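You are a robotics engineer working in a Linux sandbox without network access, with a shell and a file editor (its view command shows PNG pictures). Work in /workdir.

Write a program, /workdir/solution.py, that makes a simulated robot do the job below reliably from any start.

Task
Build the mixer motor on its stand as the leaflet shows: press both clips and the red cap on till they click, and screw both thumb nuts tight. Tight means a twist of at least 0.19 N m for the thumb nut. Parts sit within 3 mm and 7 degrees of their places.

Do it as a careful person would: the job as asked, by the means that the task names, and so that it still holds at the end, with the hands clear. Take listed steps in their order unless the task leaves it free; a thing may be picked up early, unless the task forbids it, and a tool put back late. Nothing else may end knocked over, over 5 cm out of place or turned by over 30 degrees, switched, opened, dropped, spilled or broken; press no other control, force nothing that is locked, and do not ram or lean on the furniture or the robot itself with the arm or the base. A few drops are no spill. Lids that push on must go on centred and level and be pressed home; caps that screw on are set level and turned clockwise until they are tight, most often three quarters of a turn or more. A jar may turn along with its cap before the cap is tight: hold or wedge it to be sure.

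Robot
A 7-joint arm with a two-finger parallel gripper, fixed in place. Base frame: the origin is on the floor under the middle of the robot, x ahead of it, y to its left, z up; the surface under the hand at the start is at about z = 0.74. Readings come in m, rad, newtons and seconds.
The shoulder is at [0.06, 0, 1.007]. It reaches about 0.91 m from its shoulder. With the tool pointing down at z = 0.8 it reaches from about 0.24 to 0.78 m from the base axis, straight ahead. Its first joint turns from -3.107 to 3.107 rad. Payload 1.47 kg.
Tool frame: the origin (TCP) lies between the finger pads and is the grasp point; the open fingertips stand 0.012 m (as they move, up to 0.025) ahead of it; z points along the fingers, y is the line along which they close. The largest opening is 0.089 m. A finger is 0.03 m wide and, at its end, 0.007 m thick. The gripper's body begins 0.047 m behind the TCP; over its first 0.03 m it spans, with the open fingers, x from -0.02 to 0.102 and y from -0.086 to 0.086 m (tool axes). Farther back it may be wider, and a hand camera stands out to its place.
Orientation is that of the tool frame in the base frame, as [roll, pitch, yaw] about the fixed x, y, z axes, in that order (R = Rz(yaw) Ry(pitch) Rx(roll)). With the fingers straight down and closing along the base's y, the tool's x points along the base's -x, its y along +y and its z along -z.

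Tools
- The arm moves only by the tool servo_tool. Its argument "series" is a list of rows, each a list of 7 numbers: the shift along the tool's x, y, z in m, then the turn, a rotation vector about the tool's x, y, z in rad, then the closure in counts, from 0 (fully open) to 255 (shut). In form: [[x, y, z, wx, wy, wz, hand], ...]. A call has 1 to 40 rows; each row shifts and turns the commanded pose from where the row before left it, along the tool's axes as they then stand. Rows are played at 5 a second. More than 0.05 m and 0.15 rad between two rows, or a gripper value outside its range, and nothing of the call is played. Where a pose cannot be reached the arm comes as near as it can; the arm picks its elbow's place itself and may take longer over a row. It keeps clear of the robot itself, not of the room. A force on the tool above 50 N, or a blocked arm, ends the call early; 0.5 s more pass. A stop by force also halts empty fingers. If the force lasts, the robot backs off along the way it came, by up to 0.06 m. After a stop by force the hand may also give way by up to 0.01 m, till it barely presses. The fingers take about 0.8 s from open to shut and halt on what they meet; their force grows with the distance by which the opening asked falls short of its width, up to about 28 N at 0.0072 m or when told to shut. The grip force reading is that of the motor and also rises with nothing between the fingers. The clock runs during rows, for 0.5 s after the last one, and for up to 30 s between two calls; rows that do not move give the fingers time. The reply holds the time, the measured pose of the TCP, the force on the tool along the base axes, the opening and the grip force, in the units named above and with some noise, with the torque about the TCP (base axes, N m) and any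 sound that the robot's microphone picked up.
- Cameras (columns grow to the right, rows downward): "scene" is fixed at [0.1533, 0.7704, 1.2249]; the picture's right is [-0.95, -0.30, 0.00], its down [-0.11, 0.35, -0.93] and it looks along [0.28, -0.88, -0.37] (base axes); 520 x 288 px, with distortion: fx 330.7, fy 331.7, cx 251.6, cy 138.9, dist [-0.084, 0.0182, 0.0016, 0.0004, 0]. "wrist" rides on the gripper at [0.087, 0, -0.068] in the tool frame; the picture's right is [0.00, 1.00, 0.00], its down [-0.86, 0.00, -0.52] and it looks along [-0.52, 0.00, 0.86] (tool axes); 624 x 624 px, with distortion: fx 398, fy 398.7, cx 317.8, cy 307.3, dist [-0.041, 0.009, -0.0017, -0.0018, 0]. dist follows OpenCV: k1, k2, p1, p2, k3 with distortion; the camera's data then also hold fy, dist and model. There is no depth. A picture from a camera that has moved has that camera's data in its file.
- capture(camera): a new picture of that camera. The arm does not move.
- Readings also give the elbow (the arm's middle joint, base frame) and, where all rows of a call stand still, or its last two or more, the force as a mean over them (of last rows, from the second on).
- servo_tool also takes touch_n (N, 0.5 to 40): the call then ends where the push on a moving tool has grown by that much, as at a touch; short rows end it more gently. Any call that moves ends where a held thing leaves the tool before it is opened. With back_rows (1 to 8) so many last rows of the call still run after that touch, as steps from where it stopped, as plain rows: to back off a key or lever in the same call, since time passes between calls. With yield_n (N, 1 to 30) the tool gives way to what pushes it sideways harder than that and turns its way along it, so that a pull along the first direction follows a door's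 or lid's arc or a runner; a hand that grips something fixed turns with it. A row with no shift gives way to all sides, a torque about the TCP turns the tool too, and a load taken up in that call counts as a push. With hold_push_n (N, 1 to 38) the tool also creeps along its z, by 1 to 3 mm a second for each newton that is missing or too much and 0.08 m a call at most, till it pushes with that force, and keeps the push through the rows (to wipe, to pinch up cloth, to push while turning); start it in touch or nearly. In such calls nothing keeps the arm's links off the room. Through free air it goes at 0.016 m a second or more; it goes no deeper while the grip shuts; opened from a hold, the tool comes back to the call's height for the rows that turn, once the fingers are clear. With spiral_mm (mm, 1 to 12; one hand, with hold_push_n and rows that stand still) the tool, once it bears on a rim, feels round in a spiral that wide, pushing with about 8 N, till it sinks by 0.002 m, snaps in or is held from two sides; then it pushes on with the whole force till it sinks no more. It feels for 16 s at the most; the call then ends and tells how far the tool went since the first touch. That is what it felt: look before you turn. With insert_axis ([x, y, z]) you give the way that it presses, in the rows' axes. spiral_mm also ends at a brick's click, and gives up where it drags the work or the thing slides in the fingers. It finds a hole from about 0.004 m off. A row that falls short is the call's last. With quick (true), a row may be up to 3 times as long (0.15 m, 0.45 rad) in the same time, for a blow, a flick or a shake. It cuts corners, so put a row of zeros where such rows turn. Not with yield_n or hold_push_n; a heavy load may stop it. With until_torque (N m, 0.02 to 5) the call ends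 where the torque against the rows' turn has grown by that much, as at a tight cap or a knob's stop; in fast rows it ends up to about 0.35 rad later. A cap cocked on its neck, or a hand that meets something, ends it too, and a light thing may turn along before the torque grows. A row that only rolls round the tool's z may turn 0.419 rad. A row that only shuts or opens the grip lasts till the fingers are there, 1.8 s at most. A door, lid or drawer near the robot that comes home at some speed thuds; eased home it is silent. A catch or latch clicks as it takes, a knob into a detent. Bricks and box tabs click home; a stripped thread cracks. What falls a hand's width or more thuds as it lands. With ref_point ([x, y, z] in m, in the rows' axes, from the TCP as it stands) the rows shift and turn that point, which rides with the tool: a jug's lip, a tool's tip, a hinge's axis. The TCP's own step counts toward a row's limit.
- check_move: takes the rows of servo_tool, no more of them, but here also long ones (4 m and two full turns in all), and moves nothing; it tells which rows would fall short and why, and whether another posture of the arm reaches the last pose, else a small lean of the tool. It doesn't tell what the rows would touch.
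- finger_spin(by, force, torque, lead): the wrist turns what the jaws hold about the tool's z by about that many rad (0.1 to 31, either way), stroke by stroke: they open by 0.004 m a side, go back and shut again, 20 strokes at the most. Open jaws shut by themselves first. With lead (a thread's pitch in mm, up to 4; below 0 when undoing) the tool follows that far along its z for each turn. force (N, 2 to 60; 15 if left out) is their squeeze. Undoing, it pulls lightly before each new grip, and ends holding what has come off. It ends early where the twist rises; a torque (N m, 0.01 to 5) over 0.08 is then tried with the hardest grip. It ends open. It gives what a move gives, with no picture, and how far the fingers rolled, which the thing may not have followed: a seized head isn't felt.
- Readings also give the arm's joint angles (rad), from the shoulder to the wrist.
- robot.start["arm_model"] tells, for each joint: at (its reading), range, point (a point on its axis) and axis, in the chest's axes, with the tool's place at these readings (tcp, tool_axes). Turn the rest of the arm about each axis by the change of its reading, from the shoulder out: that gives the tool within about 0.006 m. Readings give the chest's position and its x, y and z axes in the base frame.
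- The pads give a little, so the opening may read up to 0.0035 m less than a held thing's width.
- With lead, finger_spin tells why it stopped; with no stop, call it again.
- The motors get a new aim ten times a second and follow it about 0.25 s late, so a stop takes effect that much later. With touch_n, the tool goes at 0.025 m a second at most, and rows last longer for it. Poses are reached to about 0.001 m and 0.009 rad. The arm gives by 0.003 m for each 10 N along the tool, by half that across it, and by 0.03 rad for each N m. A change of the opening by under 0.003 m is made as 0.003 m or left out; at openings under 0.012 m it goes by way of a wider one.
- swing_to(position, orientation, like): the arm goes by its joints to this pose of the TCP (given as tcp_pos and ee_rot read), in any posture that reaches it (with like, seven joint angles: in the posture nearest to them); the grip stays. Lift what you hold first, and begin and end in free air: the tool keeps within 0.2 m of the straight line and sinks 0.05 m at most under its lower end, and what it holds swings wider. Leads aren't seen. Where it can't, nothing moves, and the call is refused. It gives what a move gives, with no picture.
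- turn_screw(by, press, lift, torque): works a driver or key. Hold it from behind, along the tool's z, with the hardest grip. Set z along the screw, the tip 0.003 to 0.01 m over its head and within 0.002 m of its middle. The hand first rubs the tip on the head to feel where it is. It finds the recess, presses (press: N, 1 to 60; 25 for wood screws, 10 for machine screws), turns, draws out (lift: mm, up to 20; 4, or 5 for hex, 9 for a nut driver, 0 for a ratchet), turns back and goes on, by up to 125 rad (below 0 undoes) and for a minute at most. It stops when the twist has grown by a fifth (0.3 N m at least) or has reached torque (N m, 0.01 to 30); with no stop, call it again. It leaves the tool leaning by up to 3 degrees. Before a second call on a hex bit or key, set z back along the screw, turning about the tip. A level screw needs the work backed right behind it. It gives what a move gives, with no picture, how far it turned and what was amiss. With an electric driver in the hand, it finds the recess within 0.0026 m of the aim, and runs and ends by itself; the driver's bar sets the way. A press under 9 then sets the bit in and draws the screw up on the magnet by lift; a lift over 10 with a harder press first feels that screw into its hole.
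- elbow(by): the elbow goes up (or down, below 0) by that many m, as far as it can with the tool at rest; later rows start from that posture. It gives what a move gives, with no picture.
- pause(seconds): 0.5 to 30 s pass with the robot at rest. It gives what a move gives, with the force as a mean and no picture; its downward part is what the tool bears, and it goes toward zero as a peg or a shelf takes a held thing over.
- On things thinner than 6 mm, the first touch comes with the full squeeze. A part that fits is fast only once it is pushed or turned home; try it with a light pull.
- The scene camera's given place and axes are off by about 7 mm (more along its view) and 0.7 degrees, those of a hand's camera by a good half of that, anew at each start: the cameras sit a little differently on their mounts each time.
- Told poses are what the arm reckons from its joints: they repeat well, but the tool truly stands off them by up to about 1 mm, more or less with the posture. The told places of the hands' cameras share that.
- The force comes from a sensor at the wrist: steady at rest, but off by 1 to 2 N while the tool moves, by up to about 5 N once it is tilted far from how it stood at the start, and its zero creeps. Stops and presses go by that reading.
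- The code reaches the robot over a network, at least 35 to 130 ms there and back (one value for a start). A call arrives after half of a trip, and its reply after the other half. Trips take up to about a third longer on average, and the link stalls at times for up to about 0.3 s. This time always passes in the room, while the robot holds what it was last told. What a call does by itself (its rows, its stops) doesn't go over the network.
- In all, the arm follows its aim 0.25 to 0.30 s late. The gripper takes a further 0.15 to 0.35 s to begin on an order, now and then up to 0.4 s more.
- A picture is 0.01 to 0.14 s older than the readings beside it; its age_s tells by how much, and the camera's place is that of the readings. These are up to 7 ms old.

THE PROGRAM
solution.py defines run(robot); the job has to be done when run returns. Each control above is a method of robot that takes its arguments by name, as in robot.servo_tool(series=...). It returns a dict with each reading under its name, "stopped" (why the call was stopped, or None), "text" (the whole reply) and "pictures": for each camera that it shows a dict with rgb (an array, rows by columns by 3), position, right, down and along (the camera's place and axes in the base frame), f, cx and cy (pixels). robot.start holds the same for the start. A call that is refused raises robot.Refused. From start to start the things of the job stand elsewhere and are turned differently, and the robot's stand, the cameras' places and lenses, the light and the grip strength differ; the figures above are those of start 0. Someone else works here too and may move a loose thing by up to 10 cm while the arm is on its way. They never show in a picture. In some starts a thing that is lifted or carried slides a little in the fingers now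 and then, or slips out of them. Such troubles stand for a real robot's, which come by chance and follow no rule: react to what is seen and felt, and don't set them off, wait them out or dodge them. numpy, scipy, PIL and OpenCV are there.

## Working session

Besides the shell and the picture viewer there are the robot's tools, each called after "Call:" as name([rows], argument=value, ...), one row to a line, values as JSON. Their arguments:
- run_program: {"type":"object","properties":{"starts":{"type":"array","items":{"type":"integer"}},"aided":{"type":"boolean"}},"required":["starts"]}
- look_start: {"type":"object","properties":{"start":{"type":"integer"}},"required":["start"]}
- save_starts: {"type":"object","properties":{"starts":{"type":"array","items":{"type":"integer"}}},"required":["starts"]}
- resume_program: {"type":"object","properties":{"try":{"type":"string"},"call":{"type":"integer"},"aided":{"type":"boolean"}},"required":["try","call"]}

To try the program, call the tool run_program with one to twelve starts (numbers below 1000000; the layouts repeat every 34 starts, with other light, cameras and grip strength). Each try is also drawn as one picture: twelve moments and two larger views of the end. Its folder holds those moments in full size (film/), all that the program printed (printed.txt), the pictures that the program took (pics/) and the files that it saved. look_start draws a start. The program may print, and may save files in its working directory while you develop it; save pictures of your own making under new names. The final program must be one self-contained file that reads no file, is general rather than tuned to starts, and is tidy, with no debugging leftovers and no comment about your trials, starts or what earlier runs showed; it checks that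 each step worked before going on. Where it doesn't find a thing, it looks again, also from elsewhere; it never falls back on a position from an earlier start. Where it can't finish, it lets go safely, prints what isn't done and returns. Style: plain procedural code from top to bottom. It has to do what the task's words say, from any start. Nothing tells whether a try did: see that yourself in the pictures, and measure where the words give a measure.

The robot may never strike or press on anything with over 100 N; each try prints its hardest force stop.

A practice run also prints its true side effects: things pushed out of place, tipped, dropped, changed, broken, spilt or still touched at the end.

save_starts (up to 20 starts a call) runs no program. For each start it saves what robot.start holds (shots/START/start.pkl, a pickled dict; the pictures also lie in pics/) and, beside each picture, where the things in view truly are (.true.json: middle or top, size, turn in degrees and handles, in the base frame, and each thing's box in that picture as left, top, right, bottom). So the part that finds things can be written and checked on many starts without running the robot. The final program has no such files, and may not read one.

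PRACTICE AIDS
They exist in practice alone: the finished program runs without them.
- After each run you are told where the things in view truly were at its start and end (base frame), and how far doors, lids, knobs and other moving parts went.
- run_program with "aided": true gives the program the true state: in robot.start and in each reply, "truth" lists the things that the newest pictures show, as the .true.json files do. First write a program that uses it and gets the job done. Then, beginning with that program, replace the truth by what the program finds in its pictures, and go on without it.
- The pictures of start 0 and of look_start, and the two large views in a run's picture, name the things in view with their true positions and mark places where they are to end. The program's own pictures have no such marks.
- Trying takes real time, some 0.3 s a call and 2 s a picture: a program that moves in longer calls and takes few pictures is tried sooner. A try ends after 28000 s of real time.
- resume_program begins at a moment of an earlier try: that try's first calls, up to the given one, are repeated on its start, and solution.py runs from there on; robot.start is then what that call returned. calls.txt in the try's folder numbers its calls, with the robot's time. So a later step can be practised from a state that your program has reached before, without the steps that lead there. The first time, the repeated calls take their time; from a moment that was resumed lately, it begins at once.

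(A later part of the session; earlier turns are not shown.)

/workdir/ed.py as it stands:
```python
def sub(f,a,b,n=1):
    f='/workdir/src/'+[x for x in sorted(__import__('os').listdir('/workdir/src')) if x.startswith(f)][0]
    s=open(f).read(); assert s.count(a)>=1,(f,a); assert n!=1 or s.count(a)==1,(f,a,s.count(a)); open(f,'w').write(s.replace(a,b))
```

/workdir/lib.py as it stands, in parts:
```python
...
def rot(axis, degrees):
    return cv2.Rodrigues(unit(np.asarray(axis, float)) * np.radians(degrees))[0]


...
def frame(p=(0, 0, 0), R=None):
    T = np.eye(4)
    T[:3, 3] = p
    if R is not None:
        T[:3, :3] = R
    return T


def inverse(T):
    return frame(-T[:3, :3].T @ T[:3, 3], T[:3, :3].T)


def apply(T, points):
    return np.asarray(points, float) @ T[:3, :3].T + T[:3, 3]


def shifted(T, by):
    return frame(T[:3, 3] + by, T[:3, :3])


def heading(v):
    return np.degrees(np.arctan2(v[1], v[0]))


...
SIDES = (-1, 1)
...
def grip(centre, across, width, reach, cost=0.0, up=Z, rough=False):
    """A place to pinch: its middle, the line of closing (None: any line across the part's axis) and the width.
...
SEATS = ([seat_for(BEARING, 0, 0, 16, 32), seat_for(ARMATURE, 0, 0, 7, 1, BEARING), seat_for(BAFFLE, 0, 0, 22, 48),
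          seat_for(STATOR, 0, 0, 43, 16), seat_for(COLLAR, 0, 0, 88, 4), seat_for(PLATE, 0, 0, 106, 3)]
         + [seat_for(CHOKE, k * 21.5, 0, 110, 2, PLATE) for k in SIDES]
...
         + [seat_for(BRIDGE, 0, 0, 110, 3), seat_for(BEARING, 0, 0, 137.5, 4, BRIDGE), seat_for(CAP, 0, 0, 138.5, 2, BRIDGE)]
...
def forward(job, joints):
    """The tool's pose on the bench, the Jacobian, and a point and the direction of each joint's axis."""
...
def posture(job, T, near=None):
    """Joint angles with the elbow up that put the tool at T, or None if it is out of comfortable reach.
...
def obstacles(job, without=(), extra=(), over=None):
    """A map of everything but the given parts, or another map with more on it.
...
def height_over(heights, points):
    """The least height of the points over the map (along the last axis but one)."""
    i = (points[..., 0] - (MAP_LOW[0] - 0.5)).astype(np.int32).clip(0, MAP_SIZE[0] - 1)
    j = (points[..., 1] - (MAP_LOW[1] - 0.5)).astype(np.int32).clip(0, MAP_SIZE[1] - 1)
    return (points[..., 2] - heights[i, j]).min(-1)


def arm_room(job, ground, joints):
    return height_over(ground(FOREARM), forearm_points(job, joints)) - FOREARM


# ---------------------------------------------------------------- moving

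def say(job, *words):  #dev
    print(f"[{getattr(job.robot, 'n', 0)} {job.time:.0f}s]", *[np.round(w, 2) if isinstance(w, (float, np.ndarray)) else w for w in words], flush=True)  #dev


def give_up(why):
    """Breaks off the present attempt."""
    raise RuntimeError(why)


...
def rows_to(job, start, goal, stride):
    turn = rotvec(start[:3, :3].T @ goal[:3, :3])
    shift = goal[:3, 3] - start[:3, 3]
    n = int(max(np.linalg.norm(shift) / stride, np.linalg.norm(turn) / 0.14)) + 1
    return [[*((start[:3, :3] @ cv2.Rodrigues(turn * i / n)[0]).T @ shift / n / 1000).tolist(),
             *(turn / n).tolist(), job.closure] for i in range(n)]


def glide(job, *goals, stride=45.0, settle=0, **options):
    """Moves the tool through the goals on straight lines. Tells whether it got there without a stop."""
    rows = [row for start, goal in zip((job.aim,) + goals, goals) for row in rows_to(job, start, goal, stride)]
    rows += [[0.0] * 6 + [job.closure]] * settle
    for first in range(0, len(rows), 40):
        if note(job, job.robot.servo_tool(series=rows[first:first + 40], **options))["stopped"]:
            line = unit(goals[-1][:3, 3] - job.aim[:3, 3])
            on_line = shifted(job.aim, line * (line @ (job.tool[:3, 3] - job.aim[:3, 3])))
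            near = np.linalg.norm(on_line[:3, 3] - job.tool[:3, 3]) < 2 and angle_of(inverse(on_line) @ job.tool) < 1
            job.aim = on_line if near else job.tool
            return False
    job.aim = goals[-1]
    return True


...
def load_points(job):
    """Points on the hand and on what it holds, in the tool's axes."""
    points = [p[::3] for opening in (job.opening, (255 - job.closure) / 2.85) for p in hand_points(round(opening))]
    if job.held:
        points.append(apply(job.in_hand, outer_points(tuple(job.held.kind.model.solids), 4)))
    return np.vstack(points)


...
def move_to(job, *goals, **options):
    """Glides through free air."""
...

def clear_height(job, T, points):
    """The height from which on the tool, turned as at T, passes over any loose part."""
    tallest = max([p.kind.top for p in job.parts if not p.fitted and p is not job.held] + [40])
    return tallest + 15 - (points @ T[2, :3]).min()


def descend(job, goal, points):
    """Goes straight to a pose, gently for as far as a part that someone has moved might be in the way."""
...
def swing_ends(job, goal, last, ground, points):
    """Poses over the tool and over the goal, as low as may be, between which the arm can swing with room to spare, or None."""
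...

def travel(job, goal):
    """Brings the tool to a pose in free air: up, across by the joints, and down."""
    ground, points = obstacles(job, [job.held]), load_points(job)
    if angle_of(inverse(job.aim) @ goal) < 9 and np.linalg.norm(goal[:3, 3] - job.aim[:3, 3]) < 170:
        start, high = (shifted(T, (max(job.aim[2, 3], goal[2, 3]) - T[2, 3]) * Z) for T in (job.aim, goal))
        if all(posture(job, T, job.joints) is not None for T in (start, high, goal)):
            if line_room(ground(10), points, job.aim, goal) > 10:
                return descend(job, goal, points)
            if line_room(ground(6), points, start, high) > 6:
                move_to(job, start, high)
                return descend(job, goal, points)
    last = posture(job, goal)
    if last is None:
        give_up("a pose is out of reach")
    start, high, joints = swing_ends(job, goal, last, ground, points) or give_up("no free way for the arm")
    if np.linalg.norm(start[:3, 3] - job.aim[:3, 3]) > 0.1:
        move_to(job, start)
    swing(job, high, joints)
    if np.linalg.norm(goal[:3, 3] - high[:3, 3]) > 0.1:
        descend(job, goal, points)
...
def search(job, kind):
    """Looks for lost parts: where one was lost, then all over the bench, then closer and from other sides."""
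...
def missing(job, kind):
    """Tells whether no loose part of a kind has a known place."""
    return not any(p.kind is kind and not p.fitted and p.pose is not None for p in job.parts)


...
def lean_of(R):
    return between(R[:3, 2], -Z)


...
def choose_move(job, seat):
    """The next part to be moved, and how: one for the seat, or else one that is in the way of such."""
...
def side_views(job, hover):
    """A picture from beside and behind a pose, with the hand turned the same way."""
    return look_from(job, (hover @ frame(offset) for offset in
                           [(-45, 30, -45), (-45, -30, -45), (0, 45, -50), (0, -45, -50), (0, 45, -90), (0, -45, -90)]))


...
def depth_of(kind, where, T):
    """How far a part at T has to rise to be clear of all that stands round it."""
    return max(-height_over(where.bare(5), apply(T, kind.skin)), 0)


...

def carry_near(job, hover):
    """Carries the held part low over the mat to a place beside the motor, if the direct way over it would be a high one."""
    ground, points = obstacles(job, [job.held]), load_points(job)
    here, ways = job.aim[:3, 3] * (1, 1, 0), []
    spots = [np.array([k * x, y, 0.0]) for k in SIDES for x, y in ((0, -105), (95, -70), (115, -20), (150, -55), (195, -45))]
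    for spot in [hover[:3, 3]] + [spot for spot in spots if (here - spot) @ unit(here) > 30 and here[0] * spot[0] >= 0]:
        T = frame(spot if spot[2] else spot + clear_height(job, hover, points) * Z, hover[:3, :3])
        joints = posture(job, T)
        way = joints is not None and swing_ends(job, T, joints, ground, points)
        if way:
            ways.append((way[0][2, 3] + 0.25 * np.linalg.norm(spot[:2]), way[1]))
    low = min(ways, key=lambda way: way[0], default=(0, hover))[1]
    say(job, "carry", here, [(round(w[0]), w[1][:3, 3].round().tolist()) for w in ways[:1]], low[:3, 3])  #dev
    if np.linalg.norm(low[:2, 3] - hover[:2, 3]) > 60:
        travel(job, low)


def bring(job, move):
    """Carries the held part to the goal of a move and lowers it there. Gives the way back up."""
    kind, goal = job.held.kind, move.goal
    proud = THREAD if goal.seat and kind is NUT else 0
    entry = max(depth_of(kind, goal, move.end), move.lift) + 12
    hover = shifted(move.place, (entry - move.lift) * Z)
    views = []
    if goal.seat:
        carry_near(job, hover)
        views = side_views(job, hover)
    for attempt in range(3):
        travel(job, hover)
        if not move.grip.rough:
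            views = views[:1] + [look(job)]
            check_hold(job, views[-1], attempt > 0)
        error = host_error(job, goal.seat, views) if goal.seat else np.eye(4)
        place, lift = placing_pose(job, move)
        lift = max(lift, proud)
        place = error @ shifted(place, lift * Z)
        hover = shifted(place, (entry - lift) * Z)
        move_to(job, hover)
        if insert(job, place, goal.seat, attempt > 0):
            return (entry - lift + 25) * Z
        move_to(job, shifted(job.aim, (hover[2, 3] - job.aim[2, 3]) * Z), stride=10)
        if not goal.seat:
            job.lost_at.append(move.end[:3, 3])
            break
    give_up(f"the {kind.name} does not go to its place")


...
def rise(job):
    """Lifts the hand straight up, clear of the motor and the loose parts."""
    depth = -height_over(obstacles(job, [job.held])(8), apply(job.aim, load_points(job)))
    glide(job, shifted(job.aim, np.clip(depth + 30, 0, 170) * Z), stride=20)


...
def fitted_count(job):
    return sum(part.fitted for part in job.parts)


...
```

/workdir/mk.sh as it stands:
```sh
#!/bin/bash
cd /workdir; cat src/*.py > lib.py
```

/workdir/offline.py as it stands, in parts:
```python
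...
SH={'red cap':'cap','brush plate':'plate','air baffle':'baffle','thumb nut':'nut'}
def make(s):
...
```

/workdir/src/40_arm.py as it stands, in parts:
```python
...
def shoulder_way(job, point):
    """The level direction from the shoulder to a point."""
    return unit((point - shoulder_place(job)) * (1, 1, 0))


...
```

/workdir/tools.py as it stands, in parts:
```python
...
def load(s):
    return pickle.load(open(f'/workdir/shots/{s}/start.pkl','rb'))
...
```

```bash
cd /workdir && ls runs/030_start174/v | sort -n | tr '\n' ' ' | cut -c1-400; python see.py 030_start174 371 376 381 2>&1 | tail -3; sed -n '/^KINDS/,$p' src/20_models.py | head -5; grep -n "BRIDGE" src/20_models.py
```

```text
3.pkl 5.pkl 7.pkl 9.pkl 11.pkl 13.pkl 15.pkl 17.pkl 19.pkl 21.pkl 25.pkl 28.pkl 37.pkl 42.pkl 47.pkl 52.pkl 56.pkl 58.pkl 66.pkl 70.pkl 75.pkl 77.pkl 81.pkl 84.pkl 92.pkl 94.pkl 100.pkl 102.pkl 106.pkl 108.pkl 117.pkl 121.pkl 126.pkl 128.pkl 131.pkl 134.pkl 143.pkl 145.pkl 150.pkl 153.pkl 156.pkl 159.pkl 168.pkl 171.pkl 176.pkl 178.pkl 181.pkl 184.pkl 192.pkl 195.pkl 202.pkl 204.pkl 207.pkl 210.pk
KINDS = [CAP, PLATE, ARMATURE, BAFFLE, STATOR, COLLAR, BRIDGE, NUT, BEARING, CLIP, BRUSH, CHOKE]


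def seat_for(kind, x, y, z, fall, host=None):
    """Where a part belongs, how far above that it may be let go, and the kind of part that takes it (None: the stand)."""
116:BRIDGE = kind_of(
137:KINDS = [CAP, PLATE, ARMATURE, BAFFLE, STATOR, COLLAR, BRIDGE, NUT, BEARING, CLIP, BRUSH, CHOKE]
150:         + [seat_for(BRIDGE, 0, 0, 110, 3), seat_for(BEARING, 0, 0, 137.5, 4, BRIDGE), seat_for(CAP, 0, 0, 138.5, 2, BRIDGE)]
```

View /workdir/tmp/see.png

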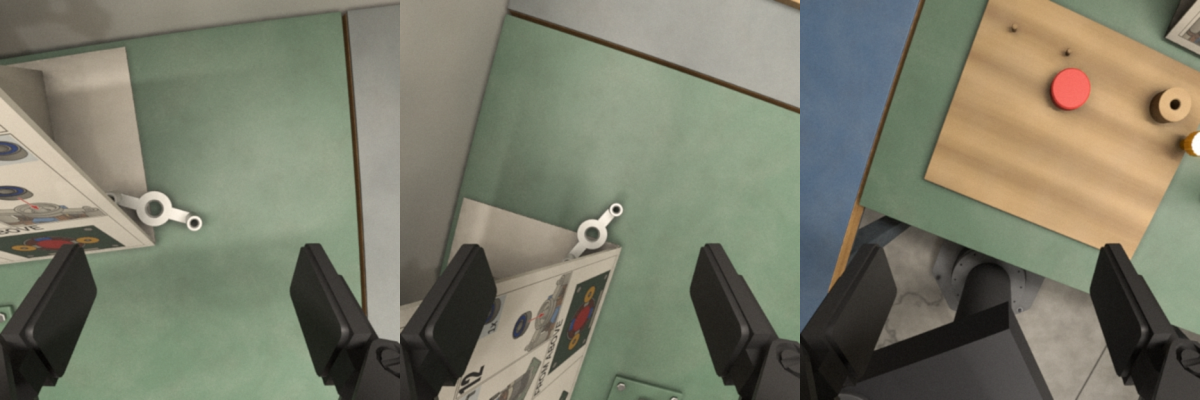

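```bash
cd /workdir && sed -n '60,164p' src/20_models.py
```

```text
    return Record(centre=np.array(centre, float), across=across, width=width, reach=reach, cost=cost, up=up, rough=rough)


def ring_grips(height, half, rim):
    """Across a ring, over its two ends at the radius rim, and across its ears."""
    return ([grip((0, 0, height / 2), rot(Z, a) @ Y, 59, (0, half), abs(a) / 20) for a in (0, -20, 20, -38, 38, -54, 54)]
            + [grip((0, k * rim, height / 2), Z, height, (3, 1), 6, Y) for k in SIDES]
            + [grip((k * STUD, 0, height / 2), rot(Z, a) @ Y, 14, (0, half), 4) for k in SIDES for a in (0, -30, 30, -54, 54)])


def kind_of(name, count, solids, colours, spot, rests, grips, round_=False, flips=(), soft=(), poised=(),
            anchor=None, stray=()):
    """A kind of part, described as it stands in the motor.

    colours: all that the part shows; stray: such that it takes on in shade or glare;
    spot: a telling colour, its radius and its heights over the ground; anchor: where on the axis that colour is;
    rests: the part's directions that may point up as it lies; poised: such from which it tips upright when let go;
    flips: half turns that leave it the same.
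    """
    model = shape(solids, 1.0 if count > 1 else 1.8, soft)
    top = max(size[5] for _, size in model.solids)
    middle = frame((0, 0, top / 2))
    skin = skin_points(model.solids, 2)
    radius = np.linalg.norm(skin - middle[:3, 3], axis=1).max()
    return Record(name=name, count=count, model=model, top=top, skin=skin, radius=radius, middle=middle[:3, 3],
                  anchor=Z * (anchor or top / 2), colours=colours.split(), stray=stray, spot=spot, grips=grips, round=round_, turns={},
                  rests=[unit(np.array(up, float)) for up in rests], poised=[unit(np.array(up, float)) for up in poised],
                  same=[np.eye(4)] + [middle @ frame(R=rot(axis, 180)) @ inverse(middle) for axis in flips])


RING_RESTS = [Z, (0.59, 0.81, 0), (0.31, 0.95, 0), Y]
CAP = kind_of("red cap", 1, [tube(20, 17.6, 0, 11), tube(20, 0, 11, 13)], "red", ("red", 19, (10,)), [Z, -Z, X],
              [grip((0, 0, 6.5), None, 40, (0, 6))], True)
PLATE = kind_of(
    "brush plate", 1,
    [tube(29.4, 12.4, 0, 4)] + ears(0, 4) + [s for k in SIDES for s in (
        tube(7.5, 5.9, 4, 10.5, k * 21.5), box(-8, 8, k * 27, k * 32.4, 0, 4), box(-5.2, 5.2, k * 30.3, k * 31.5, 4, 11.5),
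        box(-6.3, -5.2, k * 12.7, k * 31.5, 4, 11.5), box(5.2, 6.3, k * 12.7, k * 31.5, 4, 11.5))],
    "brown copper brass", ("brown", 28, (4,)), [Z, -Z],
    [grip((0, 0, 7.8), Y, 64.8, (6, 3.7))] + [grip((0, k * 22, 7.8), X, 12.6, (9, 3.7), 2) for k in SIDES]
    + [grip((k * 21.5, 0, 7.2), rot(Z, a) @ Y, 15, (0, 3.2), 2) for k in SIDES for a in (0, -30, 30)],
    flips=[Z], poised=[(1, 0, 0.27)])
BAFFLE = kind_of("air baffle", 1, [tube(29.5, 26.7, 0, 30)] + ears(0, 30), "dark", ("dark", 32, (20,)), RING_RESTS,
                 ring_grips(30, 15, 26), flips=[Z, X, Y])
STATOR = kind_of("stator", 1, [tube(29.4, 19, 9, 45)] + ears(9, 45), "copper dark light", ("dark light copper", 30, (40,)),
                 RING_RESTS, ring_grips(54, 18, 19)[:9], flips=[Z, X, Y],
                 soft=[tube(4, 0, 0, 54, *(rot(Z, a) @ Y * 22 * k)[:2]) for k in SIDES for a in (-45, -22, 0, 22, 45)])
ARMATURE = kind_of(
    "armature", 1,
    [tube(5, 0, 0, 14.5), tube(6.4, 0, 14.5, 22), tube(24.6, 0, 22, 28.5), tube(17.4, 0, 42, 80),
     tube(11, 0, 97, 120.3), tube(6.3, 0, 120.3, 128), tube(5, 0, 128, 139.6)],
    "copper brown dark light", ("copper", 14, (100, 70, 18)), [Z, (1, 0, -0.13)],
    [grip((0, 0, 108.5), None, 22, (0, 11)), grip((0, 0, 61), None, 35, (0, 18), 2)], True,
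    soft=[tube(14, 0, 28.5, 42), tube(15.5, 0, 80, 89), tube(10, 0, 89, 97)], anchor=100)
COLLAR = kind_of("collar", 1, [tube(29.6, 26, 0, 18)] + ears(0, 18), "light", ("light", 32, (14,)), RING_RESTS,
                 ring_grips(18, 9, 26), flips=[Z, X, Y], stray=["dark"])
BRIDGE = kind_of(
    "bridge", 1,
    [tube(17, 14, 22, 33), tube(14, 7, 22, 27.5)]
    + [s for k in SIDES for s in (tube(7, 3.3, 0, 27, k * STUD), box(k * 15, k * 33.5, -5.9, 5.9, 22, 27))],
    "light", ("light", 18, (28, 8)), [Z, -Z, (0, 1, 0.45)],
    [grip((0, 0, 27.5), rot(Z, a) @ Y, 34, (0, 5.5), abs(a) / 20) for a in (0, -22, 22, -33, 33, -45, 45, -53, 53, -62, 62)]
    + [grip((k * STUD, 0, 13.5), rot(Z, a) @ Y, 14, (0, 13), 5) for k in SIDES for a in (0, -30, 30, -60, 60)]
    + [grip((0, 0, 30.5), X, 34, (0, 2.5), 5)] + [grip((k * STUD, 0, 9), X, 14, (0, 9), 5) for k in SIDES],
    flips=[Z], poised=[(0, 1, 0.15)], anchor=25, stray=["dark"])
NUT = kind_of("thumb nut", 2, [tube(12.7, 3.2, 17, 28), tube(6, 3.2, 0, 17)], "brass light", ("brass", 12, (22, 8)),
              [Z, -Z, X, (1, 0, 0.39)], [grip((0, 0, 22.5), None, 25.4, (0, 5.5)), grip((0, 0, 8), None, 12, (0, 8), 1)], True)
BEARING = kind_of("bearing", 2, [tube(13, 11.1, 0, 8), tube(11.1, 7.1, 0.3, 7.7), tube(7.1, 5.1, 0, 8)],
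                  "blue light dark", ("blue", 11, (8,)), [Z, X], [grip((0, 0, 4), None, 26, (0, 4))], True, [X])
CLIP = kind_of("clip", 2, [box(-8.8, 8.8, -6.5, 6.5, 11.3, 13)] + [box(k * 7.1, k * 8.8, -6.5, 6.5, 0, 11.3) for k in SIDES],
               "blue", ("blue", 9, (9,)), [Z, -Z, X, Y],
               [grip((0, 0, 6.5), X, 17.6, (6.5, 6.5))] + [grip((k * 8, 0, 6.5), Y, 13, (0.8, 6.5), 1) for k in SIDES], flips=[Z])
CHOKE = kind_of("choke", 2, [tube(5.3, 0, 2, 16), tube(4.9, 0, 0, 18)], "copper brown dark light", ("copper brown dark light", 6.5, (10,)), [Z, X],
                [grip((0, 0, 9), None, 10.6, (0, 9)), grip((0, 0, 9), Z, 18, (3, 3), 3, Y)], True, [X])
BRUSH = kind_of("brush", 2, [box(-3.95, 3.95, -8.4, 8.4, 0, 16)], "dark", ("dark", 8, (10,)), [Z, Y, X],
                [grip((0, 0, 8), X, 8, (8.4, 8)), grip((0, 0, 8), Y, 16.8, (4, 8), 1), grip((0, 0, 8), Z, 16, (4, 8), 3, Y)], flips=[Z, X, Y], stray=["light"])
BRUSH_ON_END = frame(BRUSH.middle, rot(X, 90)) @ frame(-BRUSH.middle)
KINDS = [CAP, PLATE, ARMATURE, BAFFLE, STATOR, COLLAR, BRIDGE, NUT, BEARING, CLIP, BRUSH, CHOKE]


def seat_for(kind, x, y, z, fall, host=None):
    """Where a part belongs, how far above that it may be let go, and the kind of part that takes it (None: the stand)."""
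    return Record(kind=kind, pose=frame((x, y, z)), fall=fall, host=host)


SEATS = ([seat_for(BEARING, 0, 0, 16, 32), seat_for(ARMATURE, 0, 0, 7, 1, BEARING), seat_for(BAFFLE, 0, 0, 22, 48),
          seat_for(STATOR, 0, 0, 43, 16), seat_for(COLLAR, 0, 0, 88, 4), seat_for(PLATE, 0, 0, 106, 3)]
         + [seat_for(CHOKE, k * 21.5, 0, 110, 2, PLATE) for k in SIDES]
         + [seat_for(BRUSH, 0, k * 20.5, 110, 2, PLATE) for k in SIDES]
         + [seat_for(CLIP, 0, k * 21.2, 116, 2, PLATE) for k in SIDES]
         + [seat_for(BRIDGE, 0, 0, 110, 3), seat_for(BEARING, 0, 0, 137.5, 4, BRIDGE), seat_for(CAP, 0, 0, 138.5, 2, BRIDGE)]
         + [seat_for(NUT, k * STUD, 0, 137.5, 1) for k in SIDES])


def middle_of(kind, T):
    return apply(T, kind.middle)


def difference(kind, A, B):
    """The distance and the angle between two poses of a part, not counting turns that leave it the same."""
    turns = [(inverse(A) @ B @ S)[:3, :3] for S in kind.same]
    angle = min(between(Z, R[:, 2]) if kind.round else angle_of(R) for R in turns)
    return np.linalg.norm(middle_of(kind, A) - middle_of(kind, B)), angle
```

```bash
cd /workdir && cat t51.py | head -30; python t51.py 2>&1 | cut -c1-200 | tail -40
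```

```text
import glob,re,pickle,numpy as np,lib
from lib import *
for f in sorted(glob.glob('runs/0*_start*/printed.txt')):
    run=f.split('/')[1]
    if run[:3] in('023',) or not glob.glob(f'runs/{run}/cp_0.pkl') or int(run[:3])<17: continue
    L=open(f).read().split('\n')
    fb=pickle.load(open(f'runs/{run}/cp_0.pkl','rb'))[1]['from_base']
    log={int(m[1]):l for l in open(f'runs/{run}/log.txt') if (m:=re.match(r'\[(\d+)\]',l))}
    for i,l in enumerate(L):
        if 'has slipped' in l:
            name=re.search('the (.*) has',l)[1]
            g=max(j for j in range(i) if '] grip' in L[j]); n=int(re.match(r'\[(\d+)',L[g])[1])
            w0=float(re.search(r' w=([0-9.]+)',log[n])[1]); k=n+1
            while k<max(log) and (k not in log or "capture" in log[k] or abs(float(re.search(r' w=([0-9.]+)',log[k])[1])-w0)<0.0025 and 'left the tool' not in log[k]): k+=1
            if k not in log: k+=1
            if k not in log: continue
            P=lambda k:apply(fb,np.array(eval(re.search(r' p=(\[.*?\])',log[k])[1]))*1000).round()
            k0=max(j for j in range(n,k) if 'capture' not in log.get(j,'capture'))
            fnd=next((x for x in L[i:i+12] if f'find {name}' in x and '[[' in x),'')
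            end=[x for x in L if 'END' in x]
            print(run,name,'grip',P(n),'before',P(k0),log[k].split()[1],'after',P(k),'thud' if 'thud' in ' '.join(L[g:i+2]) else '',re.sub(r'.*\[\[','[[',fnd),end[-1].split()[-1] if end else '')
019_start2 thumb nut grip [-281. -162.   43.] before [-37.  -0. 191.] servo_tool after [-39.   0. 212.]   15
019_start2 thumb nut grip [-37.  -0. 187.] before [-37.  -0. 187.] servo_tool after [-37.   0. 226.]  [[-40.0, -54.0, 18.0]] 15
019_start3 thumb nut grip [-206. -120.   53.] before [-38.  -1. 192.] servo_tool after [-38.   2. 213.]  [[368.0, 146.0, 13.0], [405.0, 161.0, 13.0], [332.0, 131.0, 13.0]] 15
019_start3 thumb nut grip [-202. -113.   53.] before [-39.  -2. 189.] servo_tool after [-43.  -3. 231.]  [[56.0, 92.0, 33.0]] 15
019_start4 stator grip [131. -84.  57.] before [132. -83. 100.] servo_tool after [131. -84. 106.]  [[182.0, -79.0, 30.0]] 3
020_start1 bridge grip [350.  72.  49.] before [350.  72.  49.] servo_tool after [349.  72.  88.]  [[340.0, 76.0, 17.0]] 17
020_start11 choke grip [-402.  -40.   38.] before [-402.  -40.   90.] swing_to after [-250.    4.  141.]  [[-316.0, -4.0, 19.0]] 12
020_start6 bridge grip [95. 12. 42.] before [95. 11. 82.] servo_tool after [ 95.  11. 197.] thud [[64.0, -85.0, 17.0]] 0
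020_start8 brush grip [-305.  -93.   43.] before [-305.  -93.   89.] swing_to after [-138.  -29.  163.]  [[-172.0, -23.0, 18.0]] 8
022_start17 brush plate grip [315.   8.  30.] before [315.   8.  30.] servo_tool after [315.   9.  70.]  [[330.0, 40.0, 6.0]] 17
022_start22 thumb nut grip [ 218. -145.   43.] before [ 218. -145.   43.] servo_tool after [ 218. -145.   84.]  [[204.0, -133.0, 13.0]] 17
022_start23 clip grip [-172. -172.   29.] before [-173. -172.  179.] swing_to after [-119.  -38.  197.] thud [[-58.0, -63.0, 7.0]] 12
024_start53 brush grip [ 7. 52. 40.] before [  5.  51. 188.] swing_to after [-309.  109.  189.] thud [[-332.0, 8.0, 13.0]] 17
024_start53 bearing grip [-324.  226.   29.] before [-317.  191.  261.] swing_to after [-176.  144.  274.] thud [[-102.0, 81.0, 9.0]] 17
024_start53 bearing grip [-104.   70.   31.] before [-103.   69.  220.] servo_tool after [140.   7. 279.] thud [[134.0, 51.0, 4.0]] 17
024_start60 armature grip [-64. -24. 137.] before [-64. -24. 137.] servo_tool after [-64. -24. 178.]  [[-172.0, -24.0, 29.0]] 17
024_start63 thumb nut grip [ 268. -165.   40.] before [ 268. -165.   40.] servo_tool after [ 268. -164.   81.]  [[282.0, -168.0, 14.0]] 17
026_start109 bearing grip [-35. -46.  37.] before [-36. -47.  75.] servo_tool after [-36. -46. 200.] thud [[137.0, -104.0, 4.0]] 16
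026_start109 thumb nut grip [-212.   86.   36.] before [-212.   86.   36.] servo_tool after [-212.   86.   76.]  [[-297.0, 79.0, 16.0]] 16
026_start109 thumb nut grip [197. -65.  29.] before [197. -65. 120.] swing_to after [336. -45. 113.]   16
026_start130 brush grip [78.  4. 41.] before [78.  4. 41.] servo_tool after [79.  4. 80.]  [[78.0, -7.0, 4.0]] 17
026_start130 bridge grip [348. 100.  48.] before [348. 100.  48.] servo_tool after [348.  99.  88.]  [[346.0, 94.0, 17.0]] 17
027_start145 clip grip [192. -80.  27.] before [192. -80.  27.] servo_tool after [192. -80.  66.]  [[196.0, -78.0, 7.0]] 17
027_start150 clip grip [ -75. -179.   26.] before [ -75. -179.   81.] swing_to after [ -19. -107.  153.] thud [[-296.0, 274.0, 6.0]] 11
027_start150 clip grip [-289.  170.   28.] before [-289.  171.  220.] swing_to after [-203.  148.  235.] thud [[-296.0, 274.0, 6.0]] 11
027_start151 collar grip [ 337. -134.   26.] before [ 337. -134.  100.] swing_to after [263. -79. 138.]  [[308.0, -115.0, 9.0]] 17
027_start154 thumb nut grip [-278.  -48.   52.] before [-278.  -48.   92.] servo_tool after [-279.  -48.  220.]  [[-230.0, -53.0, 23.0]] 17
027_start155 choke grip [141. -56.  27.] before [142. -56. 280.] servo_tool after [-17.  37. 262.] thud [[15.0, 69.0, 6.0]] 7
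030_start174 bridge grip [299. 164.  49.] before [299. 164.  88.] servo_tool after [280. 135. 255.] thud  12
```

```bash
cd /workdir && cat > t58.py <<'EOF'
"""TCP heights while holding: per move, the largest TCP rise over the grip while more than 140 mm from the motor"""
import glob,re,pickle,sys,numpy as np,lib
from lib import *
for f in sorted(glob.glob(f'runs/{sys.argv[1]}*/printed.txt')):
    run=f.split('/')[1]; L=open(f).read().split('\n')
    fb=pickle.load(open(f'runs/{run}/cp_0.pkl','rb'))[1]['from_base']
    log={int(m[1]):l for l in open(f'runs/{run}/log.txt') if (m:=re.match(r'\[(\d+)\]',l))}
    P=lambda k:apply(fb,np.array(eval(re.search(r' p=(\[.*?\])',log[k])[1]))*1000).round()
    out=[]; n_moves=0
    for i,l in enumerate(L):
        if '] PLAN' in l: plan=l
        if '] grip' in l:
            n=int(re.match(r'\[(\d+)',l)[1]); k=n+1; h=[]; n_moves+=1
            while k<n+30 and not(k in log and 'touch_n\': 3' in log[k]):
                if k in log and 'capture' not in log[k]: h.append(P(k))
                k+=1
            h=np.array(h); rise=h[:,2]-P(n)[2]
            first=next((j for j in range(1,len(h)) if np.linalg.norm(h[j,:2]-h[0,:2])>50),len(h)-1)
            r=rise[:first+1].max()
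            if r>100: out.append(f"{plan.split(' w ')[0].split()[-2][:5]}{'' if 'seat' in plan else '>r'} L{'>'.join(plan.split('lean ')[1].split()[:2])} ({P(n)[0]:.0f},{P(n)[1]:.0f}) {r:.0f}")
    print(run[4:],n_moves,' | '.join(out))
EOF
python t58.py 030
```

```text
start156 18 beari L50>50 (28,-148) 155 | armat L0>0 (-257,190) 209 | stato L0>0 (110,-14) 195 | nut>r L10>10 (-45,59) 135 | nut L0>0 (-35,-104) 117
start157 21 nut>r L12>53 (-105,-0) 152 | beari L50>50 (-236,-82) 202 | stato L0>0 (107,-3) 196 | brush L10>10 (-45,-86) 176 | clip>r L55>35 (-65,-141) 173 | clip>r L55>35 (-273,-70) 163 | cap L0>0 (-286,163) 116 | nut>r L35>55 (-129,-75) 161
start158 19 beari L20>20 (28,-61) 171 | baffl L10>10 (129,-13) 196 | choke L10>10 (-237,198) 166 | brush L20>20 (-66,30) 191 | clip L0>0 (-295,204) 135 | bridg L55>55 (300,200) 351 | cap L0>0 (-350,175) 295 | nut>r L35>55 (-418,-95) 121 | nut>r L40>50 (-259,-40) 120
start160 19 beari>r L20>8 (-92,-120) 211 | beari L50>50 (-260,-47) 201 | brush L10>12 (8,-90) 146 | beari L0>0 (-233,130) 112 | nut>r L20>20 (-246,205) 180
start161 24 nut>r L0>0 (-2,40) 153 | clip>r L10>10 (-77,-8) 185 | beari>r L11>9 (83,-8) 170 | beari>r L0>0 (-94,-110) 154 | beari L50>50 (312,-78) 154 | brush>r L55>35 (-376,62) 148 | clip L25>25 (-50,-83) 158 | nut>r L0>21 (-9,-180) 131 | nut>r L35>34 (-292,-55) 120
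start162 21 beari L0>0 (-56,-132) 155 | armat L0>0 (-64,-24) 183 | stato L0>0 (122,12) 104 | choke L60>30 (-274,-69) 185 | beari L10>14 (-345,100) 131 | nut>r L45>45 (-108,67) 278 | nut>r L45>45 (-273,-67) 142
start163 18 beari L50>50 (-182,-74) 146 | armat L0>0 (-70,51) 148 | clip L0>0 (-271,123) 133
start165 21 nut>r L12>18 (30,75) 155 | beari L50>50 (-47,-97) 232 | stato L0>0 (117,25) 103 | plate L10>10 (25,-112) 195 | brush>r L25>25 (-221,185) 209 | nut>r L60>30 (292,-80) 173 | nut>r L50>40 (186,-64) 152
start166 22 choke>r L0>2 (-121,-81) 156 | beari>r L4>17 (68,64) 154 | beari L50>50 (-182,-119) 146 | armat L0>0 (-72,-5) 190 | choke>r L45>45 (-280,-71) 142 | clip>r L30>60 (-390,-185) 249 | clip>r L30>60 (162,-27) 109
start174 13 beari L20>20 (70,-51) 190 | brush L20>20 (101,-23) 147 | clip L10>10 (-79,51) 191 | bridg L35>35 (299,164) 206
start182 21 brush>r L0>0 (22,-69) 193 | beari L0>0 (-159,-39) 164 | baffl L0>0 (130,-90) 101 | brush>r L50>40 (-249,-23) 142 | clip>r L50>40 (-97,22) 209 | clip L45>45 (-250,-7) 202 | nut L0>0 (107,9) 156
start184 18 beari L50>50 (45,-177) 154 | colla L10>10 (36,-81) 196 | choke L55>35 (-85,-140) 133 | brush L2>2 (-49,-98) 127 | clip L10>8 (-295,180) 172 | cap L10>1 (-72,47) 200 | nut>r L10>9 (-228,140) 138
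```

```bash
cd /workdir && cp -r src tmp/src_030 && python - <<'EOF'
from ed import sub
sub('40','''def clear_height(job, T, points):
    """The height from which on the tool, turned as at T, passes over any loose part."""
    tallest = max([p.kind.top for p in job.parts if not p.fitted and p is not job.held] + [40])
    return tallest + 15 - (points @ T[2, :3]).min()
''','''def clear_height(job, T, points, within=np.inf):
    """The height from which on the tool, turned as at T, passes over any loose part that was last seen so near."""
    near = [p for p in job.parts if p.pose is None or np.linalg.norm((p.pose - T)[:2, 3]) < within]
    return max([p.kind.top for p in near if not p.fitted and p is not job.held] + [40]) + 15 - (points @ T[2, :3]).min()
''')
sub('40','''def travel(job, goal):
    """Brings the tool to a pose in free air: up, across by the joints, and down."""
''','''def along(start, end):
    """Poses close together on the straight line between two that are turned alike."""
    count = 2 + int(np.linalg.norm((end - start)[:2, 3]) / 7.5)
    return [frame(place, start[:3, :3]) for place in np.linspace(start[:3, 3], end[:3, 3], count)]


def skimming(job, legs, ground, points):
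    """A way along the legs that keeps just over all below it. The margin narrows toward the way's ends."""
    poses, heights = [T for leg in legs for T in leg], []
    for i, T in enumerate(poses):
        turning = len(legs[0]) <= i < len(poses) - len(legs[2])
        margin = 20 if turning else (4, 4, 6, 6, 10, 10, 10, 20)[min(i, len(poses) - 1 - i, 7)]
        over = T[2, 3] - height_over(ground(margin), apply(T, points)) + min(margin, 14)
        heights.append(max(over, clear_height(job, T, points, 230), T[2, 3] * (i in (0, len(poses) - 1))))
    steps = [*range(0, len(poses) - 1, 3), len(poses) - 1]
    return [shifted(poses[i], (max(heights[max(i - 3, 0):i + 4]) - poses[i][2, 3]) * Z) for i in steps]


def can_follow(job, way, ground):
    """Tells whether the arm gets along a way smoothly and with room to spare."""
    joints = job.joints
    for T in way:
        before, joints = joints, posture(job, T, joints)
        if joints is None or np.abs(joints - before)[4:].max() > 0.6 or arm_room(job, ground, joints) < 5:
            return False
    return True


def low_way(job, goal, last, ground, points):
    """The lowest way to carry a part: straight to a free place, round by the joints, and straight to over the goal."""
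    ways = []
    for x, y in [job.aim[:2, 3], goal[:2, 3]] + TURNING_PLACES:
        ends = [frame((x, y, clear_height(job, T, points, 0)), T[:3, :3]) for T in (job.aim, goal)]
        first, second = posture(job, ends[0], job.joints), posture(job, ends[1], last)
        if first is not None and second is not None:
            turn = [forward(job, q)[0] for q in np.linspace(first, second, 2 + int(np.abs(second - first).max() * 25))]
            ways.append(skimming(job, (along(job.aim, ends[0]), turn, along(goal, ends[1])[::-1]), ground, points))
    ways.sort(key=lambda way: sum(T[2, 3] ** 2 for T in way))
    return next((way for way in ways if can_follow(job, way + [goal], ground)), None)


def travel(job, goal):
    """Brings the tool to a pose in free air: low over the bench if it holds a part, else up, across by the joints, and down."""
''')
sub('40','''    start, high, joints = swing_ends(job, goal, last, ground, points) or give_up("no free way for the arm")
''','''    way = job.held and low_way(job, goal, last, ground, points)
    if job.held: say(job, "carry", [round(T[2, 3]) for T in way[::2]] if way else None)  #dev
    if way:
        move_to(job, *way)
        return descend(job, goal, points)
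    start, high, joints = swing_ends(job, goal, last, ground, points) or give_up("no free way for the arm")
''')
sub('40','''    rows = [row for start, goal in zip((job.aim,) + goals, goals) for row in rows_to(job, start, goal, stride)]
''','''    stride = min(stride, CARRYING_STRIDE) if job.held else stride
    rows = [row for start, goal in zip((job.aim,) + goals, goals) for row in rows_to(job, start, goal, stride)]
''')
sub('40','''# ---------------------------------------------------------------- moving
''','''# ---------------------------------------------------------------- moving

CARRYING_STRIDE = 28
TURNING_PLACES = [(0, -125)] + [(k * x, y) for k in SIDES for x, y in ((120, -90), (170, -30), (240, -70), (310, -10))]

''')
s=open('src/70_handle.py').read()
a=s.index('def carry_near'); b=s.index('def bring')
s=s[:a]+s[b:]
s=s.replace('''    views = []
    if goal.seat:
        carry_near(job, hover)
        views = side_views(job, hover)
''','''    views = side_views(job, hover) if goal.seat else []
''')
open('src/70_handle.py','w').write(s)
EOF
./mk.sh; export OMP_NUM_THREADS=1; cat > t57.py <<'EOF'
"""carry heights, kinematic only"""
from offline import *
import lib
def one(s):
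    job=make(s); out=[]; job.lost_at=[]; job.keep_clear=[]; job.patience=9; job.time=0; N=[0,0,0]
    lib.say=lambda *a:None
    def shift(job,p,m):
        job.held,job.in_hand=p,inverse(m.pick)@m.start.pose; job.opening=m.grip.width; job.closure=255
        job.aim=shifted(m.pick,40*Z); job.joints=posture(job,job.aim,posture(job,m.pick))
        entry=max(depth_of(p.kind,m.goal,m.end),m.lift)+12; hover=shifted(m.place,(entry-m.lift)*Z)
        ground,points=obstacles(job,[p]),load_points(job); load=apply(job.in_hand,p.kind.skin)
        if m.goal.seat:
            got=[]; lib.travel=lambda job,T:got.append(T); lib.look=lambda job:None; side_views(job,hover); hover=(got+[hover])[0]
        t=time.process_time(); way=low_way(job,hover,posture(job,hover),ground,points) if job.joints is not None else None; t=time.process_time()-t
        txt=f"{SH.get(p.kind.name,p.kind.name)[:5]}{'' if m.goal.seat else '>r'} L{lean_of(m.pick):.0f}>{lean_of(m.place):.0f}({job.aim[0,3]:.0f},{job.aim[1,3]:.0f})"
        N[0]+=1; N[1]+=t
        if way:
            h=[apply(T,load)[:,2].min() for T in way if not m.goal.seat or np.linalg.norm(T[:2,3])>170]; N[2]+=len(way)
            if h and max(h)>100: out.append(txt+f' {max(h):.0f}/{np.mean(h):.0f}')
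        else: out.append(txt+' NONE')
        job.held=None
        p.pose=m.end; job.aim=m.place; p.fitted=m.goal.seat is not None
    for n,seat in enumerate(SEATS):
        for _ in range(6):
            if fitted_count(job)==n and not missing(job,seat.kind):
                try: shift(job,*choose_move(job,seat))
                except RuntimeError as e: break
        if fitted_count(job)==n:
            P=[p for p in job.parts if p.kind is seat.kind and not p.fitted and p.pose is not None]
            if P: p=P[0]
            else: p=Record(kind=seat.kind,moves=0,doubts=0,failed=[]); job.parts.append(p)
            p.pose=seat.pose; p.fitted=True
    return f'{s}: n{N[0]} t{N[1]/N[0]:.1f} w{N[2]/N[0]:.0f} '+' | '.join(out)
from multiprocessing import Pool
for o in Pool(2).imap(one,[int(a) for a in sys.argv[1:]]): print(o,flush=True)
EOF
time python t57.py 1 4 14 19 22 27 21 30
```

```text
1: n17 t0.2 w19 beari L50>50(-263,-58) NONE | brush L0>0(-403,-31) NONE | clip L0>0(-406,58) NONE | nut L0>0(-354,-62) NONE
4: n16 t0.2 w18 bridg L35>35(299,167) NONE
14: n18 t0.3 w20 beari L50>50(67,-174) NONE | clip L10>10(-290,185) 122/77
19: n17 t0.3 w23 beari L50>50(-249,201) 245/95 | choke L60>30(-275,83) 131/58
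22: n18 t0.3 w29 
27: n17 t0.2 w20 beari L50>50(-172,-70) NONE
21: n19 t0.3 w26 beari L50>50(-242,-83) NONE | nut>r L21>64(-130,-6) NONE
30: n20 t0.3 w20 beari>r L10>10(61,67) 155/106 | beari L50>50(-187,-110) NONE | clip>r L30>60(-188,-37) NONE
real	2m30.106s
user	4m34.857s
sys	0m0.534s
```

```bash
cd /workdir && export OMP_NUM_THREADS=1; python - <<'EOF'
s=open('t57.py').read()
s=s.replace("    lib.say=lambda *a:None\n","""    lib.say=lambda *a:None
    WHY=[]
    def cf(job,way,ground):
        joints=job.joints
        for i,T in enumerate(way):
            before,joints=joints,posture(job,T,joints)
            if joints is None: WHY.append(f'reach{i}/{len(way)} z{T[2,3]:.0f} q{before[[3,5,6]].round(1)}'); return False
            if np.abs(joints-before)[4:].max()>0.6: WHY.append(f'jump{i}/{len(way)} q6={before[5]:.1f}'); return False
            if arm_room(job,ground,joints)<5: WHY.append(f'room{i}/{len(way)}'); return False
        return True
    if os.environ.get('WHY'): lib.can_follow=cf
""").replace("        t=time.process_time(); way=","        WHY.clear(); t=time.process_time(); way=").replace("txt+' NONE'","txt+' NONE '+str(WHY[:3])")
open('t57.py','w').write(s)
EOF
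WHY=1 python t57.py 1 4 14 21 30 27
```

```text
1: n17 t0.2 w19 beari L50>50(-263,-58) NONE ['jump38/39 q6=0.4', 'jump36/49 q6=0.0', 'reach39/55 z103 q[ 1.9 -0.  -0.9]'] | brush L0>0(-403,-31) NONE [] | clip L0>0(-406,58) NONE [] | nut L0>0(-354,-62) NONE []
4: n16 t0.2 w18 bridg L35>35(299,167) NONE ['reach0/51 z103 q[0.5 1.  1.9]', 'reach0/47 z103 q[0.5 1.  1.9]', 'reach0/55 z103 q[0.5 1.  1.9]']
14: n18 t0.2 w20 beari L50>50(67,-174) NONE ['jump21/33 q6=-0.0', 'jump25/38 q6=-0.0', 'jump26/44 q6=0.0'] | clip L10>10(-290,185) 122/77
21: n19 t0.3 w26 beari L50>50(-242,-83) NONE ['jump38/39 q6=0.3', 'jump26/34 q6=0.0', 'jump34/51 q6=0.0'] | nut>r L21>64(-130,-6) NONE ['jump10/25 q6=-0.0', 'jump12/25 q6=-0.0', 'jump7/27 q6=-0.0']
30: n20 t0.3 w20 beari>r L10>10(61,67) 155/106 | beari L50>50(-187,-110) NONE ['jump34/35 q6=0.3', 'jump34/35 q6=0.3', 'jump32/44 q6=0.0'] | clip>r L30>60(-188,-37) NONE ['jump14/26 q6=0.0', 'jump16/30 q6=0.0', 'jump13/23 q6=0.0']
27: n17 t0.3 w20 beari L50>50(-172,-70) NONE ['reach24/35 z104 q[ 2.7 -0.  -0.6]', 'reach25/33 z103 q[ 2.5 -0.  -0.7]', 'jump30/42 q6=0.0']
```

```bash
cd /workdir && export OMP_NUM_THREADS=1; python - <<'EOF'
s=open('src/40_arm.py').read()
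a=s.index('def along('); b=s.index('def travel(')
s=s[:a]+'''def brought(job, T, place):
    """The pose T moved to a place, and turned as the arm turns on its way there."""
    return frame(place, rot(Z, heading(shoulder_way(job, place)) - heading(shoulder_way(job, T[:3, 3]))) @ T[:3, :3])


def least_height(job, T, margin, ground, points):
    """How high the tool has to be, where T is, to pass over all that is below it."""
    return max(T[2, 3] - height_over(ground(margin), apply(T, points)) + min(margin, 14), clear_height(job, T, points, 230) - 10)


def turning(job, spot, ends, ground, points):
    """Poses, as low as may be, by which the joints bring the hand round at a spot from one end's posture to the other's."""
    place = np.r_[spot, 60.0]
    for _ in range(4):
        first, last = (posture(job, brought(job, T, place), near) for T, near in ends)
        if first is None or last is None:
            break
        way = np.linspace(first, last, 2 + int(np.abs(last - first).max() * 8))
        poses = [forward(job, q)[0] for q in way]
        short = max(least_height(job, T, 20, ground, points) - T[2, 3] for T in poses)
        if short < 3:
            return poses if all(arm_room(job, ground, q) > 5 for q in way) else []
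        place[2] += short
    return []


def skimming(job, start, end, ground, points):
    """Poses from over one pose to another that keep just over all below them, at first with a narrow margin."""
    count = 1 + int(np.linalg.norm((end - start)[:2, 3]) / 24)
    poses = [brought(job, start, place) for place in np.linspace(start[:3, 3], end[:3, 3], 3 * count + 1)]
    margins = itertools.chain((4, 4, 6, 6, 10, 10, 10), itertools.repeat(20))
    heights = np.array([least_height(job, T, margin, ground, points) for T, margin in zip(poses, margins)])
    heights[[0, -1]] = np.maximum(heights[[0, -1]], (start[2, 3], end[2, 3]))
    return [shifted(poses[i], (heights[max(i - 3, 0):i + 4].max() - poses[i][2, 3]) * Z) for i in range(0, len(poses), 3)]


def can_follow(job, joints, way, ground):
    """Tells whether the arm gets along a way from a posture without a flip of the wrist, and with room to spare."""
    for T in way:
        before, joints = joints, posture(job, T, joints)
        if joints is None or np.abs(joints - before)[4:].max() > 0.8 or arm_room(job, ground, joints) < 5:
            return False
    return True


def low_way(job, goal, last, ground, points):
    """The lowest way to carry a part: straight to a free spot, round by the joints, and straight to over the goal."""
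    ways = []
    for spot in [job.aim[:2, 3], goal[:2, 3]] + TURNING_SPOTS:
        turn = turning(job, spot, ((job.aim, job.joints), (goal, last)), ground, points)
        if turn:
            ways.append((skimming(job, job.aim, turn[0], ground, points), turn, skimming(job, goal, turn[-1], ground, points)))
    for out, turn, back in sorted(ways, key=lambda legs: sum(T[2, 3] ** 2 for leg in legs for T in leg)):
        if can_follow(job, job.joints, out, ground) and can_follow(job, last, back, ground):
            return out + turn + back[::-1]


'''+s[b:]
s=s.replace('TURNING_PLACES','TURNING_SPOTS')
open('src/40_arm.py','w').write(s)
s=open('t57.py').read()
s=s.replace("def cf(job,way,ground):\n        joints=job.joints\n","def cf(job,joints,way,ground):\n").replace(">0.6: WHY",">0.8: WHY")
s=s.replace("job.joints=posture(job,job.aim,posture(job,m.pick))","job.joints=posture(job,job.aim,posture(job,m.pick)); assert job.joints is not None")
open('t57.py','w').write(s)
EOF
./mk.sh; WHY=1 python t57.py 1 4 14 21 30 27 19 22
```

```text
1: n17 t0.4 w35 beari L50>50(-263,-58) 146/120
4: n16 t0.3 w21 bridg L35>35(299,167) NONE ['reach0/12 z93 q[0.5 1.  1.9]', 'reach0/15 z93 q[0.5 1.  1.9]', 'reach0/9 z93 q[0.5 1.  1.9]']
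14: n18 t0.3 w25 beari L50>50(67,-174) 149/99 | choke L60>30(-245,-67) 127/78 | clip L10>10(-290,185) 118/71
21: n19 t0.4 w32 beari L50>50(-242,-83) 145/101 | clip>r L55>35(-274,-71) 162/115 | nut>r L35>34(-281,-31) NONE ['jump1/3 q6=-0.3', 'jump0/2 q6=-0.4', 'jump6/8 q6=-0.3']
30: n20 t0.3 w27 beari>r L10>10(61,67) 145/82 | beari L50>50(-187,-110) 148/115 | clip>r L30>60(-188,-37) 138/83
27: n17 t0.3 w25 beari L50>50(-172,-70) 145/105
19: n17 t0.3 w24 beari L50>50(-249,201) 145/104 | choke L60>30(-275,83) 117/77
22: n18 t0.3 w31 bridg L50>50(298,201) 121/72
```

```bash
cd /workdir && export OMP_NUM_THREADS=1; python - <<'EOF'
from offline import *
job=make(4)
for q4 in (0,0.1,0.2,0.3,0.4,0.45,0.5,0.6):
    q=np.array([0,1.3,0,q4,0,1,0]); T,J,P,A=forward(job,q); print(q4,round(np.linalg.norm(P[5]-P[1]),1),end=' | ')
print(job.arm.limits)
EOF
```

```text
0 636.1 | 0.1 641.7 | 0.2 645.7 | 0.3 648.1 | 0.4 648.9 | 0.45 648.7 | 0.5 648.1 | 0.6 645.7 | [[-3.05433  3.05433]
 [-2.02458  2.05949]
 [-3.05433  3.05433]
 [-0.05236  3.15905]
 [-3.05433  3.05433]
 [-1.65806  3.10669]
 [-3.05433  3.05433]]
```

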